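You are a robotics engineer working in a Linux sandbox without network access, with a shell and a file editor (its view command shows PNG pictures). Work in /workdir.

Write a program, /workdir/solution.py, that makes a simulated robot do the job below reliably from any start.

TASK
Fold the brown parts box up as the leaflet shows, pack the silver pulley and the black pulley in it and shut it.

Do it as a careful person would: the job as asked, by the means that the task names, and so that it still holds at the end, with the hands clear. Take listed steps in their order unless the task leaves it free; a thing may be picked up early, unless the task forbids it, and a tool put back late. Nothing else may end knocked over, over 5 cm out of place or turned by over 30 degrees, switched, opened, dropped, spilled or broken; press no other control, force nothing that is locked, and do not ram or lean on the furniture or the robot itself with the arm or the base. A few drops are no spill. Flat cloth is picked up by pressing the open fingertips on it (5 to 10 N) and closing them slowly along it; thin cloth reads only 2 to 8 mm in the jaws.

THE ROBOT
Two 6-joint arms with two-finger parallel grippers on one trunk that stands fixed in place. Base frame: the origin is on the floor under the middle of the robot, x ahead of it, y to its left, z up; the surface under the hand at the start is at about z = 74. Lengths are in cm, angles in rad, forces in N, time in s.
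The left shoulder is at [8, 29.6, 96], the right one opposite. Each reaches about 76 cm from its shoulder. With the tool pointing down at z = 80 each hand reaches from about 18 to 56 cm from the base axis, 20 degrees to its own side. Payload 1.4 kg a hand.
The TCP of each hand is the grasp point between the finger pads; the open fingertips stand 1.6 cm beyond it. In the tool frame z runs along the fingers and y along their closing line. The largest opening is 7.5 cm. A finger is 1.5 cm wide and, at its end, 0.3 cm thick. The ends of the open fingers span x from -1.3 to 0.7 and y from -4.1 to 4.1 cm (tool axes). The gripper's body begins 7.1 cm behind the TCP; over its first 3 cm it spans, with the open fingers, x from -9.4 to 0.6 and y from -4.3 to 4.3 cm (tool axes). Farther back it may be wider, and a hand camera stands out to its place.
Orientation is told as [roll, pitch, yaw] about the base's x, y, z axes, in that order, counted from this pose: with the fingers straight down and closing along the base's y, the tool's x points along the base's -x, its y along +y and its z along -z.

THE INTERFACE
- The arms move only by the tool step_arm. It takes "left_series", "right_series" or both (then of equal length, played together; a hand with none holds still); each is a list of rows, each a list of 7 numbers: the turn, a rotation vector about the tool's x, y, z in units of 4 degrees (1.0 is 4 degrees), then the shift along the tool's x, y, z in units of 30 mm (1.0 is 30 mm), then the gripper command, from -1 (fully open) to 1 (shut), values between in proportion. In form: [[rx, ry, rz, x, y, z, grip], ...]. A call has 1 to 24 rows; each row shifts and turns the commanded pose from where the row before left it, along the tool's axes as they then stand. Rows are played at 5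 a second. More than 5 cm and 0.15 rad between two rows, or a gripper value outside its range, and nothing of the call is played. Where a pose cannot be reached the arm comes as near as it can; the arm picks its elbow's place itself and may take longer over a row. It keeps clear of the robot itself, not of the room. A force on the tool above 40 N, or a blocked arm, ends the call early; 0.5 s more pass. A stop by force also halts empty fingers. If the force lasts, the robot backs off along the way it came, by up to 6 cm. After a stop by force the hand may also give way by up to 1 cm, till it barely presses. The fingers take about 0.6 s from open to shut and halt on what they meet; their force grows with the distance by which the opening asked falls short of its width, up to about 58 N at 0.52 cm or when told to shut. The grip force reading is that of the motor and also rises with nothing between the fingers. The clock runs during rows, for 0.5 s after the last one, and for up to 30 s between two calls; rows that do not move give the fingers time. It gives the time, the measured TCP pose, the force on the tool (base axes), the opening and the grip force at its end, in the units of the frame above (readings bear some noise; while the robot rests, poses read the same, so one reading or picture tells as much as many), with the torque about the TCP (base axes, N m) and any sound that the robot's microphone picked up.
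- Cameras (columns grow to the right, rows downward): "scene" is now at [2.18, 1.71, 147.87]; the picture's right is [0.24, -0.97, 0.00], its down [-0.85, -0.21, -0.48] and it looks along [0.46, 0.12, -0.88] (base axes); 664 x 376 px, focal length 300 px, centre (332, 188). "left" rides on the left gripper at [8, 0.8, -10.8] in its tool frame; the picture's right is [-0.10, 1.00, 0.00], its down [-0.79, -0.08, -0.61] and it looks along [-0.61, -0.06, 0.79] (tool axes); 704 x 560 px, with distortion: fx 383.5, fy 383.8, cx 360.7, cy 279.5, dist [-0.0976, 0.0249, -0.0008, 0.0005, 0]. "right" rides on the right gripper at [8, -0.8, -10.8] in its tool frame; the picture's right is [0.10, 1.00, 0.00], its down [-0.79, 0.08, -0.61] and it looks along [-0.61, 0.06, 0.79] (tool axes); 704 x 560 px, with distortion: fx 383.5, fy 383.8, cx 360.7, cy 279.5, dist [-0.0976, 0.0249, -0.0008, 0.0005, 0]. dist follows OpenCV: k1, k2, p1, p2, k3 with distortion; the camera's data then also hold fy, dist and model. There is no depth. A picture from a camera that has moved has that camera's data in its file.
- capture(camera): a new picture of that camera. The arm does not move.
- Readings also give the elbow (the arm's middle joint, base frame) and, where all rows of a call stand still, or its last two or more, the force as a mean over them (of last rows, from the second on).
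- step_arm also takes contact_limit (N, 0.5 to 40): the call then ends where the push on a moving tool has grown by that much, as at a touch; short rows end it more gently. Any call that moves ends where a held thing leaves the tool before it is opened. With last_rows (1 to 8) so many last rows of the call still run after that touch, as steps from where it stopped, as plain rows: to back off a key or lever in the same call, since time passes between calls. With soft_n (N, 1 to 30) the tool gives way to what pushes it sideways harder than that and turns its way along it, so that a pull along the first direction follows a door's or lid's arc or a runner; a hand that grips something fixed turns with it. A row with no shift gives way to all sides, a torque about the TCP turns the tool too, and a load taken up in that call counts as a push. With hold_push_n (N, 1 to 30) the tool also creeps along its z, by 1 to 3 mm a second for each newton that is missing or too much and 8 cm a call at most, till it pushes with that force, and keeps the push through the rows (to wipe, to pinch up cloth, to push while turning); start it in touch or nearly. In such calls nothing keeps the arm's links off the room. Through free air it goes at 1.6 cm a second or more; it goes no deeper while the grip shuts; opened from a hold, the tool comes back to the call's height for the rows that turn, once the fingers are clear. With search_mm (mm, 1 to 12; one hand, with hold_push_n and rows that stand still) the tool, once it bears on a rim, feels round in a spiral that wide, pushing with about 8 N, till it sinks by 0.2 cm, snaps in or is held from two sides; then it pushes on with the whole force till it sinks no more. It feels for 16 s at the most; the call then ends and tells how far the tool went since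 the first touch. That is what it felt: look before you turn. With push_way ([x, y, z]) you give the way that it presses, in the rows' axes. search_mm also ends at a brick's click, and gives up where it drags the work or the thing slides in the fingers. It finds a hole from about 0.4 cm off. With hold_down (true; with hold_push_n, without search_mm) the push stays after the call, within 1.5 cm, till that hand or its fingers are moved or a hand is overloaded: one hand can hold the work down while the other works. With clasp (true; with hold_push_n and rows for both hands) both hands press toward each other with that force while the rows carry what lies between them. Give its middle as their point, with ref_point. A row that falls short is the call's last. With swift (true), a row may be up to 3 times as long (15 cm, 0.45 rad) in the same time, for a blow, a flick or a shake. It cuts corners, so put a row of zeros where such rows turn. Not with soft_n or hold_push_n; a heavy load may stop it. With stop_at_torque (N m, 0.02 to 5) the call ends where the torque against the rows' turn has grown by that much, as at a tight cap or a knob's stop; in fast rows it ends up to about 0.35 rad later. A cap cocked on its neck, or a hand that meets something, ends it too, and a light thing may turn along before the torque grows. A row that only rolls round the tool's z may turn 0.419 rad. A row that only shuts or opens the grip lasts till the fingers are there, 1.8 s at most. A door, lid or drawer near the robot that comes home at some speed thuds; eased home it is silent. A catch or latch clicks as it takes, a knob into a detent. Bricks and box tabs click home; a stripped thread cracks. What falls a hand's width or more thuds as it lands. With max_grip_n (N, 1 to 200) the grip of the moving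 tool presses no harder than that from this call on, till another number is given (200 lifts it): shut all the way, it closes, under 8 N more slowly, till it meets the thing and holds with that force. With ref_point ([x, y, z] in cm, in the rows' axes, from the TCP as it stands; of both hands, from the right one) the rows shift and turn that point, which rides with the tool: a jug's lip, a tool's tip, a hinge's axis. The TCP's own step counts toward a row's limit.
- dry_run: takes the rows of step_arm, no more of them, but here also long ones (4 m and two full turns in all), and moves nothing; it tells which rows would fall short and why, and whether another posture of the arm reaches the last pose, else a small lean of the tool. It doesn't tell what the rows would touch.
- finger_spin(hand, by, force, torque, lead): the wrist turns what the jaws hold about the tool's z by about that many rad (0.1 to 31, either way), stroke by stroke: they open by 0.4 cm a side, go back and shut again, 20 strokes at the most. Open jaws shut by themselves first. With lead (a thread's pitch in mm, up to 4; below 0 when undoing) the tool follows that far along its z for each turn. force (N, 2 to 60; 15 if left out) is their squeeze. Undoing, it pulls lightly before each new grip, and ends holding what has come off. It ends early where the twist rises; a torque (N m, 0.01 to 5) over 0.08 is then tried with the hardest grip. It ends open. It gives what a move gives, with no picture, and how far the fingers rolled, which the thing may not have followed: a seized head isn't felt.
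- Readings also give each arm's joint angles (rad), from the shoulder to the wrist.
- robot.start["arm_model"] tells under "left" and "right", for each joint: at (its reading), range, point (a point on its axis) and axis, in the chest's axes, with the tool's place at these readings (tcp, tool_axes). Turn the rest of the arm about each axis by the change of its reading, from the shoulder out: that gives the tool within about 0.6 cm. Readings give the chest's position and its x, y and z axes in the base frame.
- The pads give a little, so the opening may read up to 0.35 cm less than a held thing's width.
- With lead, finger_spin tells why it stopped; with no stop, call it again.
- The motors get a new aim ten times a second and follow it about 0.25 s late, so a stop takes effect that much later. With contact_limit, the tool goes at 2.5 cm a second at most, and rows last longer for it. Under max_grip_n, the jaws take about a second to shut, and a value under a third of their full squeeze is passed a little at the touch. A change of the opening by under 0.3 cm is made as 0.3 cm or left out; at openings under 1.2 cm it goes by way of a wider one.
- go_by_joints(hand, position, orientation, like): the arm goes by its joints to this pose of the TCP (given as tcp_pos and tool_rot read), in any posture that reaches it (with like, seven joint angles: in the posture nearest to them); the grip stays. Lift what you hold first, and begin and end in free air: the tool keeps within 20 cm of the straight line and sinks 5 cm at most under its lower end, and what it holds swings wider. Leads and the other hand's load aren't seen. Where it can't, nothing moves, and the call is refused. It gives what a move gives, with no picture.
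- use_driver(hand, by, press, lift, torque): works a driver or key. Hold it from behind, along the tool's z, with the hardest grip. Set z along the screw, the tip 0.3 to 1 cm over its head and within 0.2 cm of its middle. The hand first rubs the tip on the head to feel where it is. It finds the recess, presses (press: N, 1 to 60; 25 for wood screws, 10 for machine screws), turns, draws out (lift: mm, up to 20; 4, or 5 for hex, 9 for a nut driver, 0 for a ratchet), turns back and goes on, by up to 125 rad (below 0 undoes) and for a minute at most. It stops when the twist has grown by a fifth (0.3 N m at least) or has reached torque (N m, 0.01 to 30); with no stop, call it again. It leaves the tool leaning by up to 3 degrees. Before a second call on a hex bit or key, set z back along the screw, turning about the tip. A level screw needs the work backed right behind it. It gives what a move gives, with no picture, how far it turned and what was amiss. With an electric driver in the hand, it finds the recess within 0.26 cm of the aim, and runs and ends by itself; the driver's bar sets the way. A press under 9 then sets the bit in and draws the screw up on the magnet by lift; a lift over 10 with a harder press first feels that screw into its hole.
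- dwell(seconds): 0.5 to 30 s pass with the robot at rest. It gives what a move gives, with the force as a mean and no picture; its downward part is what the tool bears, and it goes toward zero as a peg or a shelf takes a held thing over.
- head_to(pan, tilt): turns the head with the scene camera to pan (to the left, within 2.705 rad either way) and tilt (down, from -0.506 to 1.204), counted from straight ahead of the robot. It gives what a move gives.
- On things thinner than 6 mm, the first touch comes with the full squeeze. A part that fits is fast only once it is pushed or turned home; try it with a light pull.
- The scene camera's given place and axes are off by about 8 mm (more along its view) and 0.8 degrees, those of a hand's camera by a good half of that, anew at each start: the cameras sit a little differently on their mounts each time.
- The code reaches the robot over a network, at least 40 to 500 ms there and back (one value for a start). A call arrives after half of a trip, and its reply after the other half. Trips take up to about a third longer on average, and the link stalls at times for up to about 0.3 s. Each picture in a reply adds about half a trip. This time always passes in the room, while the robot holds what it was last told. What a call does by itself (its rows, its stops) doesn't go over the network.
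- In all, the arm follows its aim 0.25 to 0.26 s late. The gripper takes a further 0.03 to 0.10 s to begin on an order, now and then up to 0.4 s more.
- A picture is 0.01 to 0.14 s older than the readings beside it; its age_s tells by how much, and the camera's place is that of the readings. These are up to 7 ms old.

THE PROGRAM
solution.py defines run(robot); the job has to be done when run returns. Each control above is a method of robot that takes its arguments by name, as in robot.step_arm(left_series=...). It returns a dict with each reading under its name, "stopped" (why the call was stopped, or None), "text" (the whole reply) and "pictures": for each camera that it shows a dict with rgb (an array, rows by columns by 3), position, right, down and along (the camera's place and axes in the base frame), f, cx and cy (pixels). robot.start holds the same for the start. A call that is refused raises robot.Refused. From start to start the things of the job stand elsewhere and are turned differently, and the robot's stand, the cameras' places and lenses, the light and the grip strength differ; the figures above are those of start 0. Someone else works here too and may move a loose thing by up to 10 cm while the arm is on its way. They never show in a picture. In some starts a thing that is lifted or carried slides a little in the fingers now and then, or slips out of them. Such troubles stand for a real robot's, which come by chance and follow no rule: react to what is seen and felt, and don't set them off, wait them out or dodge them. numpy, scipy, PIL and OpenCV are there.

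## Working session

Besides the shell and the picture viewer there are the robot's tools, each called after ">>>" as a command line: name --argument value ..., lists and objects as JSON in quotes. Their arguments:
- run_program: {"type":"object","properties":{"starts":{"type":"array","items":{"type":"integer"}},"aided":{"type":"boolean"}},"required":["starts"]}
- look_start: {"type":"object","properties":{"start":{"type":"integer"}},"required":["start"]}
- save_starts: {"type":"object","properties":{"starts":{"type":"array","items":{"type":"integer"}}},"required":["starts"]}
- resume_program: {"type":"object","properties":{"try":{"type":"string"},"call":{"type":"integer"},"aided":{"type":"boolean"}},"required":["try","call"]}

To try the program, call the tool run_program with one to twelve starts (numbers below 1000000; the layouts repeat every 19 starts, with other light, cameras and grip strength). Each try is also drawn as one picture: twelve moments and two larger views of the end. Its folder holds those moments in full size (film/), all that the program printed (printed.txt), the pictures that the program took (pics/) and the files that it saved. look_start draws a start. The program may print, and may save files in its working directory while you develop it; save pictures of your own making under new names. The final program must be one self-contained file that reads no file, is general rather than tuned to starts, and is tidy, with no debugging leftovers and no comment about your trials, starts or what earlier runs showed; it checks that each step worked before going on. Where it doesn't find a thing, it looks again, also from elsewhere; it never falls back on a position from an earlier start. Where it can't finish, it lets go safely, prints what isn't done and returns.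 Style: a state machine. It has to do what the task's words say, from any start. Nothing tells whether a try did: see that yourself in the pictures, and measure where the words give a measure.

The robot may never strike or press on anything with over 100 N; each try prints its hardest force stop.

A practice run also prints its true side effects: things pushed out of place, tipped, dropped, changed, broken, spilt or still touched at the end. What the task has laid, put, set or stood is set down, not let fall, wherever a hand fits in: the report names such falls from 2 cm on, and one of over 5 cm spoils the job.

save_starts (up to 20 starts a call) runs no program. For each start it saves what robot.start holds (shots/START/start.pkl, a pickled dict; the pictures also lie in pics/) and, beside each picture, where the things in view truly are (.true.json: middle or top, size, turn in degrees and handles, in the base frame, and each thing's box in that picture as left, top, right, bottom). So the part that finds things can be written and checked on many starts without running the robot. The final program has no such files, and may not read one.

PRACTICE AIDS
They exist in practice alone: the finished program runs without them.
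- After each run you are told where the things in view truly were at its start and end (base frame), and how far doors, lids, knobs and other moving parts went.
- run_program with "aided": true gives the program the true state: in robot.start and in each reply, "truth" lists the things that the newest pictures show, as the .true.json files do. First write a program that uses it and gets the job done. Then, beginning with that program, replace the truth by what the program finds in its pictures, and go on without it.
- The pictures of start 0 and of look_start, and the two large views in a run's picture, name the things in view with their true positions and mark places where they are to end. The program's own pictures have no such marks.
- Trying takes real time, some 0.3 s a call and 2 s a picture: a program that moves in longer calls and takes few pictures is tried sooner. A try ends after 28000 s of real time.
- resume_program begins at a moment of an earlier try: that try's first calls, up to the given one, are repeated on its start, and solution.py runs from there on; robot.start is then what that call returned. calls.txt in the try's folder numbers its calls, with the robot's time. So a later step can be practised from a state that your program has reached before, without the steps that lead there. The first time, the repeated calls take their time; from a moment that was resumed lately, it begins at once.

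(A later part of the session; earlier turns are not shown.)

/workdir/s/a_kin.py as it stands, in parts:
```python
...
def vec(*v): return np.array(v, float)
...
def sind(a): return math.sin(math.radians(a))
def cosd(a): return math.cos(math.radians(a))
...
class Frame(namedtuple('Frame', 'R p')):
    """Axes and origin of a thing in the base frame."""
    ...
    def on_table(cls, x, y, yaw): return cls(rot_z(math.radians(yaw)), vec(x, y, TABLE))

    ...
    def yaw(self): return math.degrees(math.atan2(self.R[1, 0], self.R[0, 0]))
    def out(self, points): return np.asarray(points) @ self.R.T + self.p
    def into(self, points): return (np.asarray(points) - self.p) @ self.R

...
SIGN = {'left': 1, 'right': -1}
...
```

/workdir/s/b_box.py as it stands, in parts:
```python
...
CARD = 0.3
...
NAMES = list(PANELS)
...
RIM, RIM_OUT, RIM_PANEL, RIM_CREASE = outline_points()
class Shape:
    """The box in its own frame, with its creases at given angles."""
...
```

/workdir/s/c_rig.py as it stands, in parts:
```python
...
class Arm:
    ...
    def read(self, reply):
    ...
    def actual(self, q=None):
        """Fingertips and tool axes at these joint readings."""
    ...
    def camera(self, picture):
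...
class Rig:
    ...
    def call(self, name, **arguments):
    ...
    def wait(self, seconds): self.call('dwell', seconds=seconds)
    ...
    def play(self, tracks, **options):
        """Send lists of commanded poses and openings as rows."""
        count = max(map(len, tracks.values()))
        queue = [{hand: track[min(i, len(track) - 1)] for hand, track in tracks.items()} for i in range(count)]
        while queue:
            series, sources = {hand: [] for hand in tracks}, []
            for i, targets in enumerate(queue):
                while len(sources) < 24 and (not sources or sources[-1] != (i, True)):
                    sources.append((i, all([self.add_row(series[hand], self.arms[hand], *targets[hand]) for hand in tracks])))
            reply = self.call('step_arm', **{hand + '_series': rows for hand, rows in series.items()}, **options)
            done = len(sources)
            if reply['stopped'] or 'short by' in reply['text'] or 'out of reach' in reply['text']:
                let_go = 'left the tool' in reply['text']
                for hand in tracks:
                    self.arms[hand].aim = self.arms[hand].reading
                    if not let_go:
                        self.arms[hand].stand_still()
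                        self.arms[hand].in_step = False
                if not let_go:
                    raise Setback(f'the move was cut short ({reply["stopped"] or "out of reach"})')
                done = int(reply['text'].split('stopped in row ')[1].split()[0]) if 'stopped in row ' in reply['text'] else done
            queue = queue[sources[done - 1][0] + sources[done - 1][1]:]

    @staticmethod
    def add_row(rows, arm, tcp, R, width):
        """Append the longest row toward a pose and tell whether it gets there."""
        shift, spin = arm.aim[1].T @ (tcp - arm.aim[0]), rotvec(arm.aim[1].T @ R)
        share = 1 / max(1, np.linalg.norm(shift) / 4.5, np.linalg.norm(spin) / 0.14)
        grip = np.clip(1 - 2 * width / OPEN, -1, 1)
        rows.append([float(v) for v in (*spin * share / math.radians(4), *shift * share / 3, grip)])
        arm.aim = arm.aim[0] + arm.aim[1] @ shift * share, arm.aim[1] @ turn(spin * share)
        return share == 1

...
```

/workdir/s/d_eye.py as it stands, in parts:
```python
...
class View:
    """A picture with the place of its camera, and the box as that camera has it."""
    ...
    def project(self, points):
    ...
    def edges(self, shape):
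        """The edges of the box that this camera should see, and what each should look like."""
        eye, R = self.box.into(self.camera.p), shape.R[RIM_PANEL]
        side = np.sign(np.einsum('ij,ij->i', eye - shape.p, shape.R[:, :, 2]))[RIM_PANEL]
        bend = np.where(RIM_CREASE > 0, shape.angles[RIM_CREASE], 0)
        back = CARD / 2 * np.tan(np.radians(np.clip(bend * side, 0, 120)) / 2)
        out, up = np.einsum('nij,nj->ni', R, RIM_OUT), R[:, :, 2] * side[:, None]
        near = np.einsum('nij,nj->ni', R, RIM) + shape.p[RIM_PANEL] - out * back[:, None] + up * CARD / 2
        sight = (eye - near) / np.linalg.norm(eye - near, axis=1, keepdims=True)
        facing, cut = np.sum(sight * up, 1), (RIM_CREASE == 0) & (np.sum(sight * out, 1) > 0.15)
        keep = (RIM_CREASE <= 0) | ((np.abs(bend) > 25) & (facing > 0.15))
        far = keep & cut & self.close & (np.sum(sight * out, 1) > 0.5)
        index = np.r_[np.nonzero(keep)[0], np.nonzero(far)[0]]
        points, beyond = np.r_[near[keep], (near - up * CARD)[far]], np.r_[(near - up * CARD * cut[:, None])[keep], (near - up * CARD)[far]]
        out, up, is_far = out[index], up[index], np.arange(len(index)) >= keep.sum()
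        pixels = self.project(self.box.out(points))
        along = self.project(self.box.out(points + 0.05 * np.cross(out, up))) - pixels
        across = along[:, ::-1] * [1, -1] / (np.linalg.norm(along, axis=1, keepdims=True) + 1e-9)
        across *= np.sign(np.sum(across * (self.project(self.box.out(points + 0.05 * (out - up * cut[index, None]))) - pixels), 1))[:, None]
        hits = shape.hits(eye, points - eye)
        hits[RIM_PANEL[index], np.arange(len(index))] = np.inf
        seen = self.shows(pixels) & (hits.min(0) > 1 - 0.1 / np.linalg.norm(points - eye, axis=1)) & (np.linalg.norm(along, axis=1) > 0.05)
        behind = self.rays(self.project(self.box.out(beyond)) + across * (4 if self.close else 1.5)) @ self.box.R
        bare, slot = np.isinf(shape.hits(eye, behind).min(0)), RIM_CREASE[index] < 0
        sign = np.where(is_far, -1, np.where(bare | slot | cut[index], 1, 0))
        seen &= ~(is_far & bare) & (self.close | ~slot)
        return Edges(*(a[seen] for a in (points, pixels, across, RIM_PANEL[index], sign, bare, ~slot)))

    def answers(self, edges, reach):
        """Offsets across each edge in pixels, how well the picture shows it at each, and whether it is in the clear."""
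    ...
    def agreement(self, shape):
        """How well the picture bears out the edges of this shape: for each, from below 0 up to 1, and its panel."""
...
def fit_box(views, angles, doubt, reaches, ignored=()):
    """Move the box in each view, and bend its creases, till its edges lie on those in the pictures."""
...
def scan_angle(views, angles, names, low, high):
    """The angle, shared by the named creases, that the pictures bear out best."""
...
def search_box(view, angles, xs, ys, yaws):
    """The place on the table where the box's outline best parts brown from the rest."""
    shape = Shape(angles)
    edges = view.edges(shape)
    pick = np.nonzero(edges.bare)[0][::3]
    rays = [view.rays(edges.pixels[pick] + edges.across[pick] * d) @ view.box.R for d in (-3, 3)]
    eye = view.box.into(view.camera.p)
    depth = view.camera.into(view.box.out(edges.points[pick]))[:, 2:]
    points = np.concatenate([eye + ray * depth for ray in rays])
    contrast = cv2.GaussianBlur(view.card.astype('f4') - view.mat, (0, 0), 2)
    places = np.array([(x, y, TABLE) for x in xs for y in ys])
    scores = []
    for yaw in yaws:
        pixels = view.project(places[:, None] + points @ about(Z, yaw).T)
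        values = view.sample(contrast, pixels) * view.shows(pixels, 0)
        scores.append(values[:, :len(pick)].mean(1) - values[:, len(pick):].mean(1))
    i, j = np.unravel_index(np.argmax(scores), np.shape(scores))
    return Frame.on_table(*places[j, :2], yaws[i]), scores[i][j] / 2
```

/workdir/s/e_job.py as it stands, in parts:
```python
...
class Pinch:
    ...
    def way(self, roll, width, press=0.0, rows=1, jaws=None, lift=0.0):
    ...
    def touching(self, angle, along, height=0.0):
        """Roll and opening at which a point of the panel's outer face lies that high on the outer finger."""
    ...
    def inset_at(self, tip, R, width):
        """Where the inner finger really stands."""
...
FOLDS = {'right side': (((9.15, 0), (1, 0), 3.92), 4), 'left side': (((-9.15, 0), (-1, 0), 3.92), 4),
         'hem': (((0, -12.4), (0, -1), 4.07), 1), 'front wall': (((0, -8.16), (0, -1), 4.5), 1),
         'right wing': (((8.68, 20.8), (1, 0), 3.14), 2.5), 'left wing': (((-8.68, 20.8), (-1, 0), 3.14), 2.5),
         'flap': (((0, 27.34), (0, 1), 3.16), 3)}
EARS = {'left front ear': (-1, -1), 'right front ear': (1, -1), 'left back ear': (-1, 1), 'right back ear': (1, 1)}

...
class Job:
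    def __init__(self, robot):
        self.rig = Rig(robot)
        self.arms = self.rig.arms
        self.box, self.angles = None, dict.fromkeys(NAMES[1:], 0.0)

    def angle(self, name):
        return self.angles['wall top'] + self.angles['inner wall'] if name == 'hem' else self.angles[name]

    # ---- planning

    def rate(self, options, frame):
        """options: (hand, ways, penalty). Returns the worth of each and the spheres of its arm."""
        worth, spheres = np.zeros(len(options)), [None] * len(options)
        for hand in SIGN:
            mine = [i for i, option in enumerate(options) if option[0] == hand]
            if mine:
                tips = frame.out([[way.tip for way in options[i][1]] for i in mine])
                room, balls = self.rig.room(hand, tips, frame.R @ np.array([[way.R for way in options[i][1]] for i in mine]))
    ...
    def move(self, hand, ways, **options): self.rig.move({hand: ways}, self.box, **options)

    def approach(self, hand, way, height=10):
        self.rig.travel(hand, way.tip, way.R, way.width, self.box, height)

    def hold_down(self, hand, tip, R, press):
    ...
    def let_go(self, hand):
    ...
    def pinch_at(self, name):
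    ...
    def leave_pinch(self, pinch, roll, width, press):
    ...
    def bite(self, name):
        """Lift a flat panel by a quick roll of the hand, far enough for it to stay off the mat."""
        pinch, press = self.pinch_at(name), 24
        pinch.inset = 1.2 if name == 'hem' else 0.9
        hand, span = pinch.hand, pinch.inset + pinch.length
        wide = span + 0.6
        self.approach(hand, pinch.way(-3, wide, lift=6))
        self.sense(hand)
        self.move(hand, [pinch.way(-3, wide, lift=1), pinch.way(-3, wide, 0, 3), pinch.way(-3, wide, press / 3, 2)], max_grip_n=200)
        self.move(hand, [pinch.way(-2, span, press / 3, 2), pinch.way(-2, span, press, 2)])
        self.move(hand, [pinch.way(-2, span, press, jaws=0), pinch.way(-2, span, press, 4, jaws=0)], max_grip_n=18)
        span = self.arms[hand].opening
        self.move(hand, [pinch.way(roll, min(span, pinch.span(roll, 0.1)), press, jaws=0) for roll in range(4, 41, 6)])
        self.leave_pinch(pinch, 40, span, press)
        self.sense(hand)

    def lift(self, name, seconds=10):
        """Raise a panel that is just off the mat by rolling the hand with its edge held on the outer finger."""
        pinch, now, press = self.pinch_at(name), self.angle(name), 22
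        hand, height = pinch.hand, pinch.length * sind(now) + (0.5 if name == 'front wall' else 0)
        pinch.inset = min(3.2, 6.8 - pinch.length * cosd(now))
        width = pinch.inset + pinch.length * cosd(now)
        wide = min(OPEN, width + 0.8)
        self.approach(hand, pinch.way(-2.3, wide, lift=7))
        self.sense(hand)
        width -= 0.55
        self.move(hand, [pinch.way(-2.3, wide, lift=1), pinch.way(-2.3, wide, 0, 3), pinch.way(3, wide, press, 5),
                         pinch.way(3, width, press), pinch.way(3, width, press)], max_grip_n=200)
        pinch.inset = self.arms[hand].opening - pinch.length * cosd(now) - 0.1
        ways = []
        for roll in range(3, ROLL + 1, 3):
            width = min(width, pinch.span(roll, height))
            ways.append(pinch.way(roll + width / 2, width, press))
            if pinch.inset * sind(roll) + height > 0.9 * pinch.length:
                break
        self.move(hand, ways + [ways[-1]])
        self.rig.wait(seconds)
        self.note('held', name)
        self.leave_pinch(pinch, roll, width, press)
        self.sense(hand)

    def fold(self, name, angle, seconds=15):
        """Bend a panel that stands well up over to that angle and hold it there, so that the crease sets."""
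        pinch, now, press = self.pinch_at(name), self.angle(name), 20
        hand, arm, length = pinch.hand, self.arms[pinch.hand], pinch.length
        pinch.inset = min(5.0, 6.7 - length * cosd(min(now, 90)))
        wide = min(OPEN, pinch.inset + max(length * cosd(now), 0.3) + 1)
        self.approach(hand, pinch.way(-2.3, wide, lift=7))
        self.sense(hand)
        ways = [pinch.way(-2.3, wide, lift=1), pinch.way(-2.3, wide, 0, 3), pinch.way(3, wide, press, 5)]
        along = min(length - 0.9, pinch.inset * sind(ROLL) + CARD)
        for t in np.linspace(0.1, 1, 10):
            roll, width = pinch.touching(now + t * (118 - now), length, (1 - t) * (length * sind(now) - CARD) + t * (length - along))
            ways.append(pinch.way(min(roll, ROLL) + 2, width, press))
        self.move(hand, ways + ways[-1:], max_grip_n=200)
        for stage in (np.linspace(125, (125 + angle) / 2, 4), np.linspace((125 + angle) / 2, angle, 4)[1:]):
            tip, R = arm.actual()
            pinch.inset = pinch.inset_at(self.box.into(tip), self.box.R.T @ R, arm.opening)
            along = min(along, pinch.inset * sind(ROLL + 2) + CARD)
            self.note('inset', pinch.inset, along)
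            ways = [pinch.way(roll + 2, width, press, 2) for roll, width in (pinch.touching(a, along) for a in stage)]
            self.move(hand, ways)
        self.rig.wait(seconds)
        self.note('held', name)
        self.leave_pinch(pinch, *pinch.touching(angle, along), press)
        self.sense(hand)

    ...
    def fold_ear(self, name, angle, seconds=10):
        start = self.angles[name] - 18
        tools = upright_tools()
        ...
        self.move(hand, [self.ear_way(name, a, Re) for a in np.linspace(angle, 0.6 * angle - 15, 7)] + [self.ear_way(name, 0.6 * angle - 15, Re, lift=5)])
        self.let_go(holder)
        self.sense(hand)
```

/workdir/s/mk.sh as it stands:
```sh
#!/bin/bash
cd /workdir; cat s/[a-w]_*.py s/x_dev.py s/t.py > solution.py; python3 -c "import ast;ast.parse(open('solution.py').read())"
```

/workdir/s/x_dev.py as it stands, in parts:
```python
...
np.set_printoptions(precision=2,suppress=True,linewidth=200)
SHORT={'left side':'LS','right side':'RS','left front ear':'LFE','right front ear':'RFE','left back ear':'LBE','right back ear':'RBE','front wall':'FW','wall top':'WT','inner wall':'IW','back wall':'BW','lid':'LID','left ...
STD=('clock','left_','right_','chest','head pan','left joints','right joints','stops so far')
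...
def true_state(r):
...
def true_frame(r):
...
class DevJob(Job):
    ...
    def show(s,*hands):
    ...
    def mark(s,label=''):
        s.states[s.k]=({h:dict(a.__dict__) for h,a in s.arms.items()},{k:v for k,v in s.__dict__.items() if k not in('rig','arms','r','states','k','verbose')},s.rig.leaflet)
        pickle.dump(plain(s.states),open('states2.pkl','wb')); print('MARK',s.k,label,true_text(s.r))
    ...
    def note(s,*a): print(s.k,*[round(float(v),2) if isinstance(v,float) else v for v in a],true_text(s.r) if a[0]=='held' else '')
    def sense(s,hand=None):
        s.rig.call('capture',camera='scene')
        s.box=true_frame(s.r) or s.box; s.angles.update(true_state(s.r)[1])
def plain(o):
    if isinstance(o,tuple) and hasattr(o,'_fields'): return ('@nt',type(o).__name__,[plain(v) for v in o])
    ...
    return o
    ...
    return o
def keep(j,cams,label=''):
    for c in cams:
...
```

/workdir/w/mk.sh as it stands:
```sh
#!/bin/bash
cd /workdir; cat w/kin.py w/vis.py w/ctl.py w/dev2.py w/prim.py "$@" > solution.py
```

View /workdir/w/a.png

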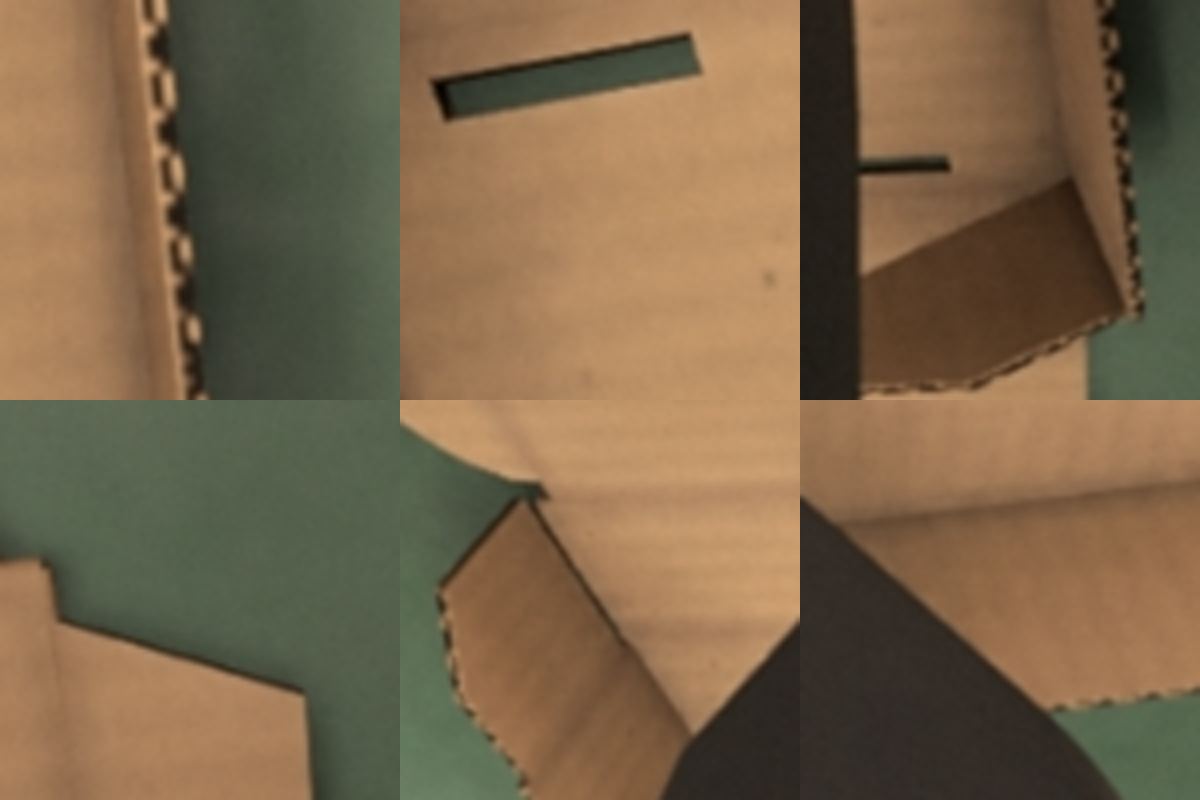

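```bash
cd /workdir; python3 - <<'E'
s=open('s/d_eye.py').read()
s=s.replace("""        out, up, is_far = out[index], up[index], np.arange(len(index)) >= keep.sum()
""","""        out, up, is_far = out[index], up[index], np.arange(len(index)) >= keep.sum()
        fluted = (cut & (np.abs(RIM_OUT[:, 0]) > 0.7))[index] & ~is_far
""")
s=s.replace("""        seen &= ~(is_far & bare) & (self.close | ~slot)
""","""        seen &= ~(is_far & bare) & (self.close | ~slot)
        points = points - up * CARD / 2 * (fluted & bare)[:, None]
        pixels = self.project(self.box.out(points))
""")
s=s.replace("""    rays = [view.rays(edges.pixels[pick] + edges.across[pick] * d) @ view.box.R for d in (-3, 3)]""",
"""    width = 12 if view.close else 3
    rays = [view.rays(edges.pixels[pick] + edges.across[pick] * d) @ view.box.R for d in (-width, width)]""")
s=s.replace("view.card.astype('f4') - view.mat, (0, 0), 2)","view.card.astype('f4') - view.mat, (0, 0), 0.7 * width)")
open('s/d_eye.py','w').write(s)

s=open('s/e_job.py').read()
s=s.replace("""        self.box, self.angles = None, dict.fromkeys(NAMES[1:], 0.0)
""","""        self.box, self.angles = None, dict.fromkeys(NAMES[1:], 0.0)
        self.scene = None
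""")
s=s.replace("""    # ---- planning
""","""    # ---- looking

    def view(self, camera):
        picture = self.rig.call('capture', camera=camera)['pictures'][camera]
        if camera in SIGN:
            return View(picture, self.arms[camera].camera(picture), self.box)
        axes = Rotation.from_matrix(np.array([picture['right'], picture['down'], picture['along']]).T).as_matrix()
        return View(picture, self.scene or Frame(axes, vec(*picture['position'])), self.box)

    def sense(self, hand=None, changed=()):
        \"\"\"Update the box from the scene camera and a hand's camera; changed: (creases, least angle, greatest angle).\"\"\"
        self.box = self.box.flat()
        views = [self.view(camera) for camera in ([hand] if hand else []) + ['scene']]
        unsure = [names[0] for names, _, _ in changed]
        doubt = dict.fromkeys(self.angles, 0.01)
        for view in views[::-1]:
            fit_box([view], self.angles, doubt, (24, 12, 6, 3), unsure)
        angles = self.angles
        for names, low, high in changed:
            angles = scan_angle(views, angles, names, low, high)
        doubt = {name: 4 if abs(angle) > 2 or name in unsure else 0.5 for name, angle in angles.items()}
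        self.angles = fit_box(views, angles, doubt, (6, 3, 2))
        self.box = views[0].box if hand else views[0].box.flat()
        return views

    # ---- planning
""")
s=s.replace("""        self.leave_pinch(pinch, 40, span, press)
        self.sense(hand)""","""        self.leave_pinch(pinch, 40, span, press)
        self.sense(hand, [(CREASES[name], -2, 50)])""")
s=s.replace("""        self.leave_pinch(pinch, roll, width, press)
        self.sense(hand)""","""        self.leave_pinch(pinch, roll, width, press)
        self.sense(hand, [(CREASES[name], -2, 75)])""")
s=s.replace("""        self.leave_pinch(pinch, *pinch.touching(angle, along), press)
        self.sense(hand)""","""        self.leave_pinch(pinch, *pinch.touching(angle, along), press)
        self.sense(hand, [(CREASES[name], now - 20, 130)])""")
s=s.replace("""        self.let_go(holder)
        self.sense(hand)""","""        self.let_go(holder)
        self.sense(hand, [((name,), -10, 115)])""")
s=s.replace("EARS = {'left front","CREASES = {name: ('wall top', 'inner wall') if name == 'hem' else (name,) for name in FOLDS}\nEARS = {'left front")
s=s.replace("def approach(self, hand, way, height=10):\n","def approach(self, hand, way, height=10):\n        self.box = self.box.flat()\n")
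open('s/e_job.py','w').write(s)

s=open('s/a_kin.py').read()
s=s.replace("""    def out(self, points)""","""    def flat(self): return Frame.on_table(*self.p[:2], self.yaw)
    def out(self, points)""")
open('s/a_kin.py','w').write(s)

s=open('s/x_dev.py').read()
a=s.index("    def sense(s,hand=None):"); b=s.index("def plain(o)")
s=s[:a]+'''    trust=True
    def view(s,camera):
        v=super().view(camera); s.raw.append(dict(cam=camera,pic=dict(s.r['pictures'][camera]),eye=v.camera)); s.tA.update(true_state(s.r)[1]); s.tB=true_frame(s.r) or s.tB
        return v
    raw=[]; tA={}; tB=None
    def sense(s,hand=None,changed=()):
        s.raw=[]; s.tA={}; before=(s.box,dict(s.angles))
        try: views=super().sense(hand,changed)
        finally: pickle.dump(plain(dict(raw=s.raw,before=before,changed=changed,box=s.tB,angles=s.tA)),open(f'sense_{s.k:03d}.pkl','wb'))
        bad={k:(s.angles[k],v) for k,v in s.tA.items() if abs(s.angles[k]-v)>3.5 and k not in('wall top','inner wall')}
        if 'wall top' in s.tA and 'inner wall' in s.tA and abs(s.angle('hem')-s.tA['wall top']-s.tA['inner wall'])>4: bad.update({k:(s.angles[k],s.tA[k]) for k in('wall top','inner wall')})
        sh=Shape(s.angles); ag=[v.agreement(sh)[0] for v in views]
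        if bad or changed or s.verbose or ag[0].mean()<0.3: print('  see',s.k,hand,(s.tB.into(s.box.p) if s.tB else None),' '.join('%d/%.2f'%(len(a),a.mean()) for a in ag if len(a)),*[f'{SHORT[n[0]]}={sum(s.angles[m] for m in n):.0f}' for n,_,_ in changed],*[f'BAD {SHORT[k]} {a:.0f} true {b:.0f}' for k,(a,b) in bad.items()])
        if s.trust:
            for k,(a,b) in bad.items():
                if abs(a-b)>7: s.angles[k]=b
        return views
    def truth(s):
        s.rig.call('capture',camera='scene'); s.box=true_frame(s.r) or s.box; s.angles.update(true_state(s.r)[1])
    def set_scene(s):
        s.scene=None; s.truth(); v=s.view('scene'); fit_box([v],s.angles,dict.fromkeys(s.angles,0.01),(24,12,6,3,2))
        s.scene=Frame(s.box.R@v.box.R.T@v.camera.R,s.box.out(v.box.into(v.camera.p)))
'''+s[b:]
s=s.replace("('rig','arms','r','states','k','verbose')","('rig','arms','r','states','k','verbose','raw','tA','tB')")
a=s.index("def keep(j,cams"); s=s[:a]
open('s/x_dev.py','w').write(s)
E
cat > s/t.py <<'E'
def bite(j,name,inset,r0,grip,rolls,press=24):
        pinch = j.pinch_at(name)
        pinch.inset = inset
        hand, span = pinch.hand, pinch.inset + pinch.length
        wide = span + 0.6
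        j.approach(hand, pinch.way(r0, wide, lift=6))
        j.sense(hand)
        j.move(hand, [pinch.way(r0, wide, lift=1), pinch.way(r0, wide, 0, 3), pinch.way(r0, wide, press / 3, 2)], max_grip_n=200)
        j.move(hand, [pinch.way(r0, span, press / 3, 2), pinch.way(r0, span, press, 2)])
        j.move(hand, [pinch.way(r0, span, press, jaws=0), pinch.way(r0, span, press, 4, jaws=0)], max_grip_n=grip)
        j.show(hand)
        span = j.arms[hand].opening
        j.move(hand, [pinch.way(roll, min(span, pinch.span(roll, 0.1)), press, jaws=0) for roll in rolls]); j.show(hand)
        j.leave_pinch(pinch, rolls[-1], span, press)
        j.sense(hand,[(CREASES[name],-2,50)]); j.mark()
def run(robot):
    j=DevJob(robot,'042',120); j.set_scene()
    bite(j,'right wing',0.7,-4,18,range(4,41,6))
    bite(j,'left wing',0.7,-4,18,range(4,41,6))
    bite(j,'flap',0.7,-4,18,range(4,41,6))
E
s/mk.sh
```

```text
(no output)
```

>>> resume_program --try "042_start6" --call 120 --aided true

```text
start 6: the program ran to its end; ended at 404 s after 33 calls; force stops 0; side effects: none; picture: runs/045_start6/film.png
truly, at the start (base frame, cm): brown parts box middle [34.8, 3.3, 74.1], turned -19.0 degrees; silver pulley middle [51.8, -10.0, 75.3], turned 134.0 degrees; brown parts box inside top [34.9, 3.5, 74.3], turned -19.0 degrees; black pulley middle [29.3, -18.9, 75.3], turned 109.0 degrees; brown parts box left back ear middle [27.6, 16.4, 74.1], turned to 0.0 degrees (shut 90.0, open 0.0); brown parts box back wall middle [38.1, 12.9, 74.1], turned to -0.0 degrees (shut 90.0, open 0.0); brown parts box left side middle [24.3, 6.9, 74.1], turned to 0.0 degrees (shut 90.0, open 0.0); brown parts box left lid wing middle [31.7, 25.5, 74.1], turned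 to 0.0 degrees (shut 90.0, open 0.0); brown parts box lid middle [41.2, 22.0, 74.1], turned to 0.0 degrees (shut 90.0, open 0.0); brown parts box inner wall middle [30.1, -10.5, 74.1], turned to 0.0 degrees (shut 90.0, open 0.0); brown parts box right back ear middle [48.6, 9.3, 74.1], turned to 0.0 degrees (shut 90.0, open 0.0); brown parts box left front ear middle [21.0, -2.8, 74.1], turned to 0.0 degrees (shut 90.0, open 0.0); brown parts box wall top middle [30.8, -8.4, 74.1], turned to 0.0 degrees (shut 90.0, open 0.0); brown parts box front wall middle [31.6, -6.3, 74.1], turned to -0.0 degrees (shut 90.0, open 0.0); brown parts box right side middle [45.3, -0.3, 74.1], turned to 0.0 degrees (shut 90.0, open 0.0); brown parts box right lid wing middle [50.9, 19.0, 74.1], turned to 0.0 degrees (shut 90.0, open 0.0)
truly, at the end (base frame, cm): brown parts box middle [40.1, 11.0, 74.2], turned -3.0 degrees; silver pulley middle [51.8, -10.0, 75.3], turned 134.0 degrees; brown parts box inside top [40.1, 11.1, 74.3], turned -3.0 degrees; black pulley middle [29.3, -18.9, 75.3], turned 109.0 degrees; brown parts box lid flap middle [41.6, 39.7, 74.6], turned to 17.6 degrees (shut 90.0, open 0.0); brown parts box lid middle [41.1, 30.7, 74.1], turned to 0.0 degrees (shut 90.0, open 0.0); brown parts box left lid wing middle [31.0, 31.4, 74.4], turned to 10.9 degrees (shut 90.0, open 0.0); brown parts box right lid wing middle [51.3, 30.4, 74.3], turned to 4.9 degrees (shut 90.0, open 0.0); brown parts box back wall middle [40.6, 21.1, 74.2], turned to -0.0 degrees (shut 90.0, open 0.0); brown parts box left back ear middle [31.2, 21.5, 76.1], turned to -0.5 degrees (shut 90.0, open 0.0); brown parts box right back ear middle [50.4, 20.5, 76.0], turned to 0.0 degrees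 (shut 90.0, open 0.0); brown parts box left side middle [30.7, 11.4, 76.1], turned to 81.3 degrees (shut 90.0, open 0.0); brown parts box right side middle [49.9, 10.5, 76.0], turned to 71.4 degrees (shut 90.0, open 0.0); brown parts box right front ear middle [47.2, 2.2, 76.7], turned to 75.7 degrees (shut 90.0, open 0.0); brown parts box front wall middle [39.6, 0.8, 74.2], turned to 0.0 degrees (shut 90.0, open 0.0); brown parts box left front ear middle [30.2, 1.2, 76.1], turned to -0.5 degrees (shut 90.0, open 0.0)
truly, parts that move: brown parts box left back ear turns from 90 (shut) to 0 (open) degrees: 0 at the start, -0.5 to 0 on the way, -0.5 at the end; brown parts box back wall turns from 90 (shut) to 0 (open) degrees: -0 at the start, -0 to -0 on the way, -0 at the end; brown parts box left side turns from 90 (shut) to 0 (open) degrees: 0 at the start, 0 to 81.3 on the way, 81.3 at the end; brown parts box left lid wing turns from 90 (shut) to 0 (open) degrees: 0 at the start, 0 to 10.9 on the way, 10.9 at the end; brown parts box lid turns from 90 (shut) to 0 (open) degrees: 0 at the start, 0 to 0 on the way, 0 at the end; brown parts box inner wall turns from 90 (shut) to 0 (open) degrees: 0 at the start, 0 to 0 on the way, -0 at the end; brown parts box right back ear turns from 90 (shut) to 0 (open) degrees: 0 at the start, 0 to 0 on the way, 0 at the end; brown parts box left front ear turns from 90 (shut) to 0 (open) degrees: 0 at the start, -0.5 to 0 on the way, -0.5 at the end
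122 pinch right wing left [ 8.68 23.3   0.3 ] 0.0 
  129 l to [ 9.9  23.3   0.17] err [ 0.12 -0.11 -0.25] [-0.1  0.1 -0.3] w3.4 g16.7 LS=81 RS=71 RFE=76 B(40.1,11.1,74.2,-3.0,0)
  130 l to [ 9.27 23.3   1.39] err [-0.56 -0.06 -0.57] [0.3 1.6 0. ] w1.2 g0.1 LS=81 RS=71 RFE=76 RW=5 B(40.1,11.1,74.2,-3.0,0)
  see 133 left [-0.22  0.13 -0.44] 247/0.78 551/0.57 RW=4
MARK 133  LS=81 RS=71 RFE=76 RW=5 B(40.1,11.1,74.2,-3.0,0)
133 pinch left wing left [-8.68 20.8   0.3 ] 0.0 
  139 l to [-9.9  20.8   0.17] err [-0.41  0.1  -0.02] [0.1 0.6 0.3] w3.7 g16.3 LS=81 RS=71 RFE=76 RW=5 B(40.0,11.1,74.2,-3.0,0)
  140 l to [-9.37 20.8   1.47] err [ 0.02  0.11 -0.32] [ 0.2 -0.3 -0.2] w1.9 g0.0 LS=81 RS=71 RFE=76 LW=11 RW=5 B(40.1,11.1,74.2,-3.0,0)
  see 143 left [-0.41  0.15 -0.45] 246/0.58 472/0.51 LW=9
MARK 143  LS=81 RS=71 RFE=76 LW=11 RW=5 B(40.1,11.1,74.2,-3.0,0)
143 pinch flap left [-3.   27.34  0.3 ] 0.0 
  149 l to [-3.   28.57  0.17] err [ 0.19  0.25 -0.15] [ 0.3 -0.2 -0.1] w3.4 g16.2 LS=81 RS=71 RFE=76 LW=11 RW=5 B(40.1,11.2,74.2,-3.0,0)
  150 l to [-3.   27.95  1.4 ] err [ 0.21  0.45 -0.03] [ 0.2 -0.3  0.1] w2.7 g15.9 LS=81 RS=71 RFE=76 LW=11 RW=5 FL=45 B(40.1,11.0,74.2,-3.0,0)
  see 153 left [-0.17  0.35 -0.47] 215/0.74 546/0.56 FL=16 BAD LW 6 true 11
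MARK 153  LS=81 RS=71 RFE=76 LW=11 RW=5 FL=18 B(40.1,11.0,74.2,-3.0,0)
```

```bash
cd /workdir; python3 - <<'E'
s=open('s/c_rig.py').read()
s=s.replace("""all([self.add_row(series[hand], self.arms[hand], *targets[hand]) for hand in tracks])""","""all([self.add_row(series[hand], self.arms[hand], *targets[hand], longest) for hand in tracks])""")
s=s.replace("""        count = max(map(len, tracks.values()))
""","""        count, longest = max(map(len, tracks.values())), 3 if options.get('swift') else 1
""")
s=s.replace("def add_row(rows, arm, tcp, R, width):","def add_row(rows, arm, tcp, R, width, longest):")
s=s.replace("share = 1 / max(1, np.linalg.norm(shift) / 4.5, np.linalg.norm(spin) / 0.14)","share = 1 / max(1, np.linalg.norm(shift) / 4.5 / longest, np.linalg.norm(spin) / 0.14 / longest)")
open('s/c_rig.py','w').write(s)
E
cat > s/t.py <<'E'
def bite(j,name,inset,r0,grip,rolls,press=24):
        pinch,now = j.pinch_at(name),j.angle(name)
        pinch.inset = inset
        hand, span, height = pinch.hand, pinch.inset + pinch.length*cosd(now), pinch.length*sind(max(now,0))+0.1
        wide = span + 0.6
        j.approach(hand, pinch.way(r0, wide, lift=6))
        j.sense(hand)
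        j.move(hand, [pinch.way(r0, wide, lift=1), pinch.way(r0, wide, 0, 3), pinch.way(r0, wide, press / 3, 2)], max_grip_n=200)
        j.move(hand, [pinch.way(r0, span, press / 3, 2), pinch.way(r0, span, press, 2)])
        j.move(hand, [pinch.way(r0, span, press, jaws=0), pinch.way(r0, span, press, 4, jaws=0)], max_grip_n=grip)
        j.show(hand)
        span = j.arms[hand].opening
        j.move(hand, [pinch.way(roll, min(span, pinch.span(roll, height)), press, jaws=0) for roll in rolls],pace=9,swift=True); j.show(hand)
        j.rig.wait(2); j.show(hand)
        j.leave_pinch(pinch, rolls[-1], span, press)
        j.sense(hand,[(CREASES[name],-2,50)]); j.mark()
def run(robot):
    j=DevJob(robot,'042',120); j.set_scene()
    bite(j,'right wing',0.7,-4,18,(10,25,40,40))
    bite(j,'left wing',0.7,-4,18,(10,25,40,40))
    bite(j,'flap',0.7,-4,18,(10,25,40,40))
    bite(j,'hem',1.0,-3.5,18,(10,25,40,40))
E
s/mk.sh
```

```text
(no output)
```

>>> resume_program --try "042_start6" --call 120 --aided true

```text
start 6: the program ran to its end; ended at 436 s after 47 calls; force stops 0; side effects: none; picture: runs/046_start6/film.png
truly, at the start (base frame, cm): brown parts box middle [34.8, 3.3, 74.1], turned -19.0 degrees; silver pulley middle [51.8, -10.0, 75.3], turned 134.0 degrees; brown parts box inside top [34.9, 3.5, 74.3], turned -19.0 degrees; black pulley middle [29.3, -18.9, 75.3], turned 109.0 degrees; brown parts box left back ear middle [27.6, 16.4, 74.1], turned to 0.0 degrees (shut 90.0, open 0.0); brown parts box back wall middle [38.1, 12.9, 74.1], turned to -0.0 degrees (shut 90.0, open 0.0); brown parts box left side middle [24.3, 6.9, 74.1], turned to 0.0 degrees (shut 90.0, open 0.0); brown parts box left lid wing middle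 [31.7, 25.5, 74.1], turned to 0.0 degrees (shut 90.0, open 0.0); brown parts box lid middle [41.2, 22.0, 74.1], turned to 0.0 degrees (shut 90.0, open 0.0); brown parts box inner wall middle [30.1, -10.5, 74.1], turned to 0.0 degrees (shut 90.0, open 0.0); brown parts box right back ear middle [48.6, 9.3, 74.1], turned to 0.0 degrees (shut 90.0, open 0.0); brown parts box left front ear middle [21.0, -2.8, 74.1], turned to 0.0 degrees (shut 90.0, open 0.0); brown parts box wall top middle [30.8, -8.4, 74.1], turned to 0.0 degrees (shut 90.0, open 0.0); brown parts box front wall middle [31.6, -6.3, 74.1], turned to -0.0 degrees (shut 90.0, open 0.0); brown parts box right side middle [45.3, -0.3, 74.1], turned to 0.0 degrees (shut 90.0, open 0.0); brown parts box right lid wing middle [50.9, 19.0, 74.1], turned to 0.0 degrees (shut 90.0, open 0.0)
truly, at the end (base frame, cm): brown parts box middle [40.2, 10.8, 74.2], turned -2.0 degrees; silver pulley middle [51.8, -10.0, 75.3], turned 134.0 degrees; brown parts box inside top [40.2, 10.9, 74.3], turned -2.0 degrees; black pulley middle [29.3, -18.9, 75.3], turned 109.0 degrees; brown parts box inner wall middle [39.6, -3.9, 74.5], turned to -0.7 degrees (shut 90.0, open 0.0); brown parts box wall top middle [39.7, -1.6, 74.2], turned to 7.4 degrees (shut 90.0, open 0.0); brown parts box front wall middle [39.8, 0.7, 74.2], turned to -0.0 degrees (shut 90.0, open 0.0); brown parts box left front ear middle [30.3, 0.9, 76.1], turned to -0.5 degrees (shut 90.0, open 0.0); brown parts box left side middle [30.7, 11.1, 76.1], turned to 81.3 degrees (shut 90.0, open 0.0); brown parts box right side middle [49.9, 10.4, 76.0], turned to 71.4 degrees (shut 90.0, open 0.0); brown parts box back wall middle [40.5, 20.9, 74.2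], turned to 0.0 degrees (shut 90.0, open 0.0); brown parts box left back ear middle [31.1, 21.2, 76.1], turned to -0.5 degrees (shut 90.0, open 0.0); brown parts box right back ear middle [50.3, 20.4, 76.0], turned to 0.0 degrees (shut 90.0, open 0.0); brown parts box lid middle [40.9, 30.5, 74.1], turned to 0.0 degrees (shut 90.0, open 0.0); leaflet middle [71.7, 10.3, 87.3], turned -97.0 degrees; brown parts box lid flap middle [41.3, 39.6, 74.5], turned to 14.2 degrees (shut 90.0, open 0.0)
truly, parts that move: brown parts box left back ear turns from 90 (shut) to 0 (open) degrees: 0 at the start, -0.5 to 0 on the way, -0.5 at the end; brown parts box back wall turns from 90 (shut) to 0 (open) degrees: -0 at the start, -0.1 to -0 on the way, 0 at the end; brown parts box left side turns from 90 (shut) to 0 (open) degrees: 0 at the start, 0 to 81.3 on the way, 81.3 at the end; brown parts box left lid wing turns from 90 (shut) to 0 (open) degrees: 0 at the start, 0 to 5.6 on the way, 5.6 at the end; brown parts box lid turns from 90 (shut) to 0 (open) degrees: 0 at the start, 0 to 0.1 on the way, 0 at the end; brown parts box inner wall turns from 90 (shut) to 0 (open) degrees: 0 at the start, -0.7 to 0 on the way, -0.7 at the end; brown parts box right back ear turns from 90 (shut) to 0 (open) degrees: 0 at the start, 0 to 0 on the way, 0 at the end; brown parts box left front ear turns from 90 (shut) to 0 (open) degrees: 0 at the start, -0.5 to 0 on the way, -0.5 at the end
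122 pinch right wing left [ 8.68 23.3   0.3 ] 0.0 
  129 l to [ 9.9  23.3   0.17] err [ 0.08 -0.13 -0.29] [-0.1  0.3 -0.3] w3.3 g16.4 LS=81 RS=71 RFE=76 B(40.1,11.1,74.2,-3.0,0)
  130 l to [ 9.26 23.3   1.37] err [-0.49 -0.15 -0.52] [-0.1  1.6 -0.3] w1.6 g0.1 LS=81 RS=71 RFE=76 B(40.1,11.1,74.2,-3.0,0)
  131 l to [ 9.26 23.3   1.37] err [-1.01 -0.15 -0.98] [-0.3  2.5 -0.2] w0.0 g0.2 LS=81 RS=71 RFE=76 B(40.1,11.1,74.2,-3.0,0)
  see 134 left [-0.21  0.13 -0.5 ] 252/0.78 550/0.57 RW=4
MARK 134  LS=81 RS=71 RFE=76 B(40.1,11.1,74.2,-3.0,0)
134 pinch left wing left [-8.68 20.8   0.3 ] 0.0 
  140 l to [-9.9  20.8   0.17] err [-0.41  0.1  -0.04] [0.  0.8 0.2] w3.8 g14.4 LS=81 RS=71 RFE=76 B(40.0,11.2,74.2,-3.0,0)
  141 l to [-9.37 20.8   1.47] err [ 0.22  0.08 -0.22] [ 0.4 -0.4 -0.4] w2.3 g0.0 LS=81 RS=71 RFE=76 LW=6 B(40.0,11.2,74.2,-3.0,0)
  142 l to [-9.37 20.8   1.47] err [ 0.9   0.03 -0.92] [-0.2 -2.1 -0.4] w0.1 g0.0 LS=81 RS=71 RFE=76 LW=6 B(40.0,11.1,74.2,-3.0,0)
  see 145 left [-0.41  0.09 -0.46] 247/0.59 474/0.51 LW=2 BAD LW 2 true 6
MARK 145  LS=81 RS=71 RFE=76 LW=6 B(40.0,11.1,74.2,-3.0,0)
145 pinch flap left [-3.   27.34  0.3 ] 0.0 
  see 148 left [-0.13  0.38 -0.47] 260/0.71 549/0.55 BAD LW 2 true 6
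  151 l to [-3.   28.57  0.17] err [ 0.23  0.31 -0.12] [ 0.2 -0.2 -0.3] w3.5 g15.8 LS=81 RS=71 RFE=76 LW=6 B(40.0,11.3,74.2,-3.0,0)
  152 l to [-3.   27.97  1.41] err [ 0.29  0.16 -0.2 ] [-1.3 -0.9  0.3] w2.2 g0.0 LS=81 RS=71 RFE=76 LW=6 FL=19 B(40.1,10.9,74.2,-3.0,0)
  153 l to [-3.   27.97  1.41] err [ 0.33 -0.61 -0.94] [-2.6 -1.1  0.2] w0.0 g24.5 LS=81 RS=71 RFE=76 LW=6 FL=16 B(40.1,11.0,74.2,-3.0,0)
  see 156 left [-0.17  0.33 -0.46] 216/0.76 548/0.56 FL=14 BAD LW 2 true 6
MARK 156  LS=81 RS=71 RFE=76 LW=6 FL=14 B(40.1,10.9,74.2,-3.0,0)
156 pinch hem left [ -1.  -12.4   0.3] 0.0 
  162 l to [ -1.   -13.93   0.15] err [-0.   -0.09 -0.31] [ 0.2 -0.5 -0.2] w4.6 g16.4 LS=81 RS=71 B(40.1,10.7,74.2,-2.0,0)
  163 l to [ -1.   -13.15   1.77] err [-0.13 -0.16 -0.54] [ 1.7 -0.1 -0.1] w3.5 g0.1 LS=81 RS=71 WT=7 B(40.1,10.8,74.2,-2.0,0)
  164 l to [ -1.   -13.15   1.77] err [-0.02  0.91 -1.59] [ 3.6 -1.   0.5] w0.0 g0.1 LS=81 RS=71 WT=7 B(40.1,10.6,74.2,-2.0,0)
  see 167 left [0.28 0.01 0.02] 170/0.65 327/0.56 WT=7
MARK 167  LS=81 RS=71 WT=7 FL=14 B(40.2,10.8,74.2,-2.0,0)
```

```bash
cd /workdir; cat > s/t.py <<'E'
def bite(j,name,inset,r0,grip,rolls,press=24):
        pinch,now = j.pinch_at(name),j.angle(name)
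        pinch.inset = inset
        hand, span, height = pinch.hand, pinch.inset + pinch.length*cosd(now), pinch.length*sind(max(now,0))+0.1
        wide = span + 0.6
        j.approach(hand, pinch.way(r0, wide, lift=6))
        j.sense(hand)
        j.move(hand, [pinch.way(r0, wide, lift=1), pinch.way(r0, wide, 0, 3), pinch.way(r0, wide, press / 3, 2)], max_grip_n=200)
        j.move(hand, [pinch.way(r0, span, press / 3, 2), pinch.way(r0, span, press, 2)])
        j.move(hand, [pinch.way(r0, span, press, jaws=0), pinch.way(r0, span, press, 4, jaws=0)], max_grip_n=grip)
        j.show(hand)
        a=j.arms[hand]; span = a.opening; o=''
        for roll in rolls:
            j.move(hand, [pinch.way(roll, min(span, pinch.span(roll, height)), press, jaws=0)],pace=1)
            tip,R=a.actual(); o+='  r%d: %.1f w%.2f g%.0f in%.2f'%(roll,true_state(j.r)[1].get(name,-99),a.opening,a.squeeze,pinch.inset_at(j.box.into(tip),j.box.R.T@R,a.opening))
            if a.opening<span-0.9: break
        print(name,grip,press,o)
        j.leave_pinch(pinch, roll, span, press)
        j.sense(hand,[(CREASES[name],-2,50)]); j.mark()
def run(robot):
    j=DevJob(robot,'042',120); j.set_scene()
    R=range(2,41,5)
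    bite(j,'right wing',0.9,-5,25,R,32)
    bite(j,'left wing',0.9,-5,10,R)
    bite(j,'flap',2.5,-3,18,R)
E
s/mk.sh
```

```text
(no output)
```

>>> resume_program --try "042_start6" --call 120 --aided true

```text
start 6: the program ran to its end; ended at 425 s after 46 calls; force stops 0; side effects: none; picture: runs/047_start6/film.png
truly, at the start (base frame, cm): brown parts box middle [34.8, 3.3, 74.1], turned -19.0 degrees; silver pulley middle [51.8, -10.0, 75.3], turned 134.0 degrees; brown parts box inside top [34.9, 3.5, 74.3], turned -19.0 degrees; black pulley middle [29.3, -18.9, 75.3], turned 109.0 degrees; brown parts box left back ear middle [27.6, 16.4, 74.1], turned to 0.0 degrees (shut 90.0, open 0.0); brown parts box back wall middle [38.1, 12.9, 74.1], turned to -0.0 degrees (shut 90.0, open 0.0); brown parts box left side middle [24.3, 6.9, 74.1], turned to 0.0 degrees (shut 90.0, open 0.0); brown parts box left lid wing middle [31.7, 25.5, 74.1], turned to 0.0 degrees (shut 90.0, open 0.0); brown parts box lid middle [41.2, 22.0, 74.1], turned to 0.0 degrees (shut 90.0, open 0.0); brown parts box inner wall middle [30.1, -10.5, 74.1], turned to 0.0 degrees (shut 90.0, open 0.0); brown parts box right back ear middle [48.6, 9.3, 74.1], turned to 0.0 degrees (shut 90.0, open 0.0); brown parts box left front ear middle [21.0, -2.8, 74.1], turned to 0.0 degrees (shut 90.0, open 0.0); brown parts box wall top middle [30.8, -8.4, 74.1], turned to 0.0 degrees (shut 90.0, open 0.0); brown parts box front wall middle [31.6, -6.3, 74.1], turned to -0.0 degrees (shut 90.0, open 0.0); brown parts box right side middle [45.3, -0.3, 74.1], turned to 0.0 degrees (shut 90.0, open 0.0); brown parts box right lid wing middle [50.9, 19.0, 74.1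], turned to 0.0 degrees (shut 90.0, open 0.0)
truly, at the end (base frame, cm): brown parts box middle [39.6, 10.0, 74.2], turned -3.0 degrees; silver pulley middle [51.8, -10.0, 75.3], turned 134.0 degrees; brown parts box inside top [39.6, 10.1, 74.3], turned -3.0 degrees; black pulley middle [29.3, -18.9, 75.3], turned 109.0 degrees; brown parts box lid flap middle [41.0, 38.8, 74.5], turned to 13.5 degrees (shut 90.0, open 0.0); brown parts box lid middle [40.5, 29.7, 74.1], turned to 0.0 degrees (shut 90.0, open 0.0); brown parts box left lid wing middle [30.4, 30.4, 74.2], turned to 0.4 degrees (shut 90.0, open 0.0); brown parts box right lid wing middle [50.7, 29.5, 74.5], turned to 13.3 degrees (shut 90.0, open 0.0); brown parts box back wall middle [40.1, 20.1, 74.2], turned to -0.0 degrees (shut 90.0, open 0.0); brown parts box left back ear middle [30.6, 20.4, 76.1], turned to -0.5 degrees (shut 90.0, open 0.0); brown parts box right back ear middle [49.9, 19.6, 76.0], turned to 0.0 degrees (shut 90.0, open 0.0); brown parts box left side middle [30.2, 10.4, 76.1], turned to 81.2 degrees (shut 90.0, open 0.0); brown parts box right side middle [49.4, 9.5, 76.0], turned to 71.4 degrees (shut 90.0, open 0.0); brown parts box right front ear middle [46.8, 1.2, 76.7], turned to 75.7 degrees (shut 90.0, open 0.0); brown parts box front wall middle [39.2, -0.1, 74.2], turned to 0.0 degrees (shut 90.0, open 0.0); brown parts box left front ear middle [29.7, 0.2, 76.1], turned to -0.5 degrees (shut 90.0, open 0.0)
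truly, parts that move: brown parts box left back ear turns from 90 (shut) to 0 (open) degrees: 0 at the start, -0.5 to 0 on the way, -0.5 at the end; brown parts box back wall turns from 90 (shut) to 0 (open) degrees: -0 at the start, -0.1 to -0 on the way, -0 at the end; brown parts box left side turns from 90 (shut) to 0 (open) degrees: 0 at the start, 0 to 81.3 on the way, 81.2 at the end; brown parts box left lid wing turns from 90 (shut) to 0 (open) degrees: 0 at the start, 0 to 14.4 on the way, 0.4 at the end; brown parts box lid turns from 90 (shut) to 0 (open) degrees: 0 at the start, 0 to 0 on the way, 0 at the end; brown parts box inner wall turns from 90 (shut) to 0 (open) degrees: 0 at the start, 0 to 0 on the way, -0 at the end; brown parts box right back ear turns from 90 (shut) to 0 (open) degrees: 0 at the start, 0 to 0 on the way, 0 at the end; brown parts box left front ear turns from 90 (shut) to 0 (open) degrees: 0 at the start, -0.5 to 0 on the way, -0.5 at the end
122 pinch right wing left [ 8.68 23.3   0.3 ] 0.0 
  129 l to [ 9.79 23.3   0.12] err [-0.04 -0.2  -0.79] [-0.3  0.4 -0.2] w3.2 g22.0 LS=81 RS=71 RFE=76 B(40.1,11.1,74.2,-3.0,0)
right wing 25 32   r2: 8.5 w3.19 g23 in0.85  r7: 14.1 w3.17 g22 in0.96  r12: 18.1 w2.77 g23 in0.69  r17: 22.6 w2.77 g22 in0.42  r22: 27.3 w2.75 g22 in0.38  r27: 32.3 w2.75 g21 in0.33  r32: 37.4 w2.73 g23 in0.18  r37: 14.9 w0.06 g0 in0.19
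  see 140 left [-0.25  0.11 -0.43] 249/0.78 551/0.57 RW=13
MARK 140  LS=81 RS=71 RFE=76 RW=13 B(39.9,11.1,74.2,-3.0,0)
140 pinch left wing left [-8.68 20.8   0.3 ] 0.0 
  146 l to [-9.79 20.8   0.12] err [-0.79  0.04 -0.06] [ 0.1  1.9 -0. ] w3.6 g11.5 LS=81 RS=71 RFE=76 RW=13 B(39.9,11.1,74.2,-2.0,0)
left wing 10 24   r2: 8.5 w3.61 g10 in0.29  r7: 14.4 w3.59 g8 in0.30  r12: 0.4 w0.88 g0 in0.21
  see 152 left [-0.45 -0.   -0.44] 244/0.57 475/0.48 LW=-0
MARK 152  LS=81 RS=71 RFE=76 RW=13 B(39.7,11.1,74.2,-3.0,0)
152 pinch flap left [-3.   27.34  0.3 ] 0.0 
  158 l to [-3.   27.67  0.15] err [ 0.32  0.25 -0.1 ] [ 0.4 -0.4 -0.3] w5.2 g17.2 LS=81 RS=71 RFE=76 RW=13 B(39.7,11.2,74.2,-3.0,0)
flap 18 24   r2: 6.3 w5.23 g15 in2.14  r7: 15.6 w5.17 g16 in2.17  r12: 23.9 w5.08 g15 in2.18  r17: 32.3 w4.51 g9 in1.71  r22: 31.3 w3.21 g9 in0.51
  see 166 left [-0.21  0.35 -0.44] 219/0.74 533/0.56 FL=13
MARK 166  LS=81 RS=71 RFE=76 RW=13 FL=14 B(39.6,10.0,74.2,-3.0,0)
```

```bash
cd /workdir; python3 - <<'E'
s=open('s/t.py').read()
s=s[:s.index("    R=range")]+'''    R=(8,13,17,21,25,29)
    bite(j,'right wing',3.0,-3,18,R,32)
    bite(j,'left wing',3.0,-3,15,R,32)
    bite(j,'flap',2.0,-3.5,18,R,32)
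    bite(j,'hem',2.2,-3,18,R,32)
'''
s=s.replace("if a.opening<span-0.9: break","if a.opening<span-1.5: break")
open('s/t.py','w').write(s)
E
s/mk.sh
```

```text
(no output)
```

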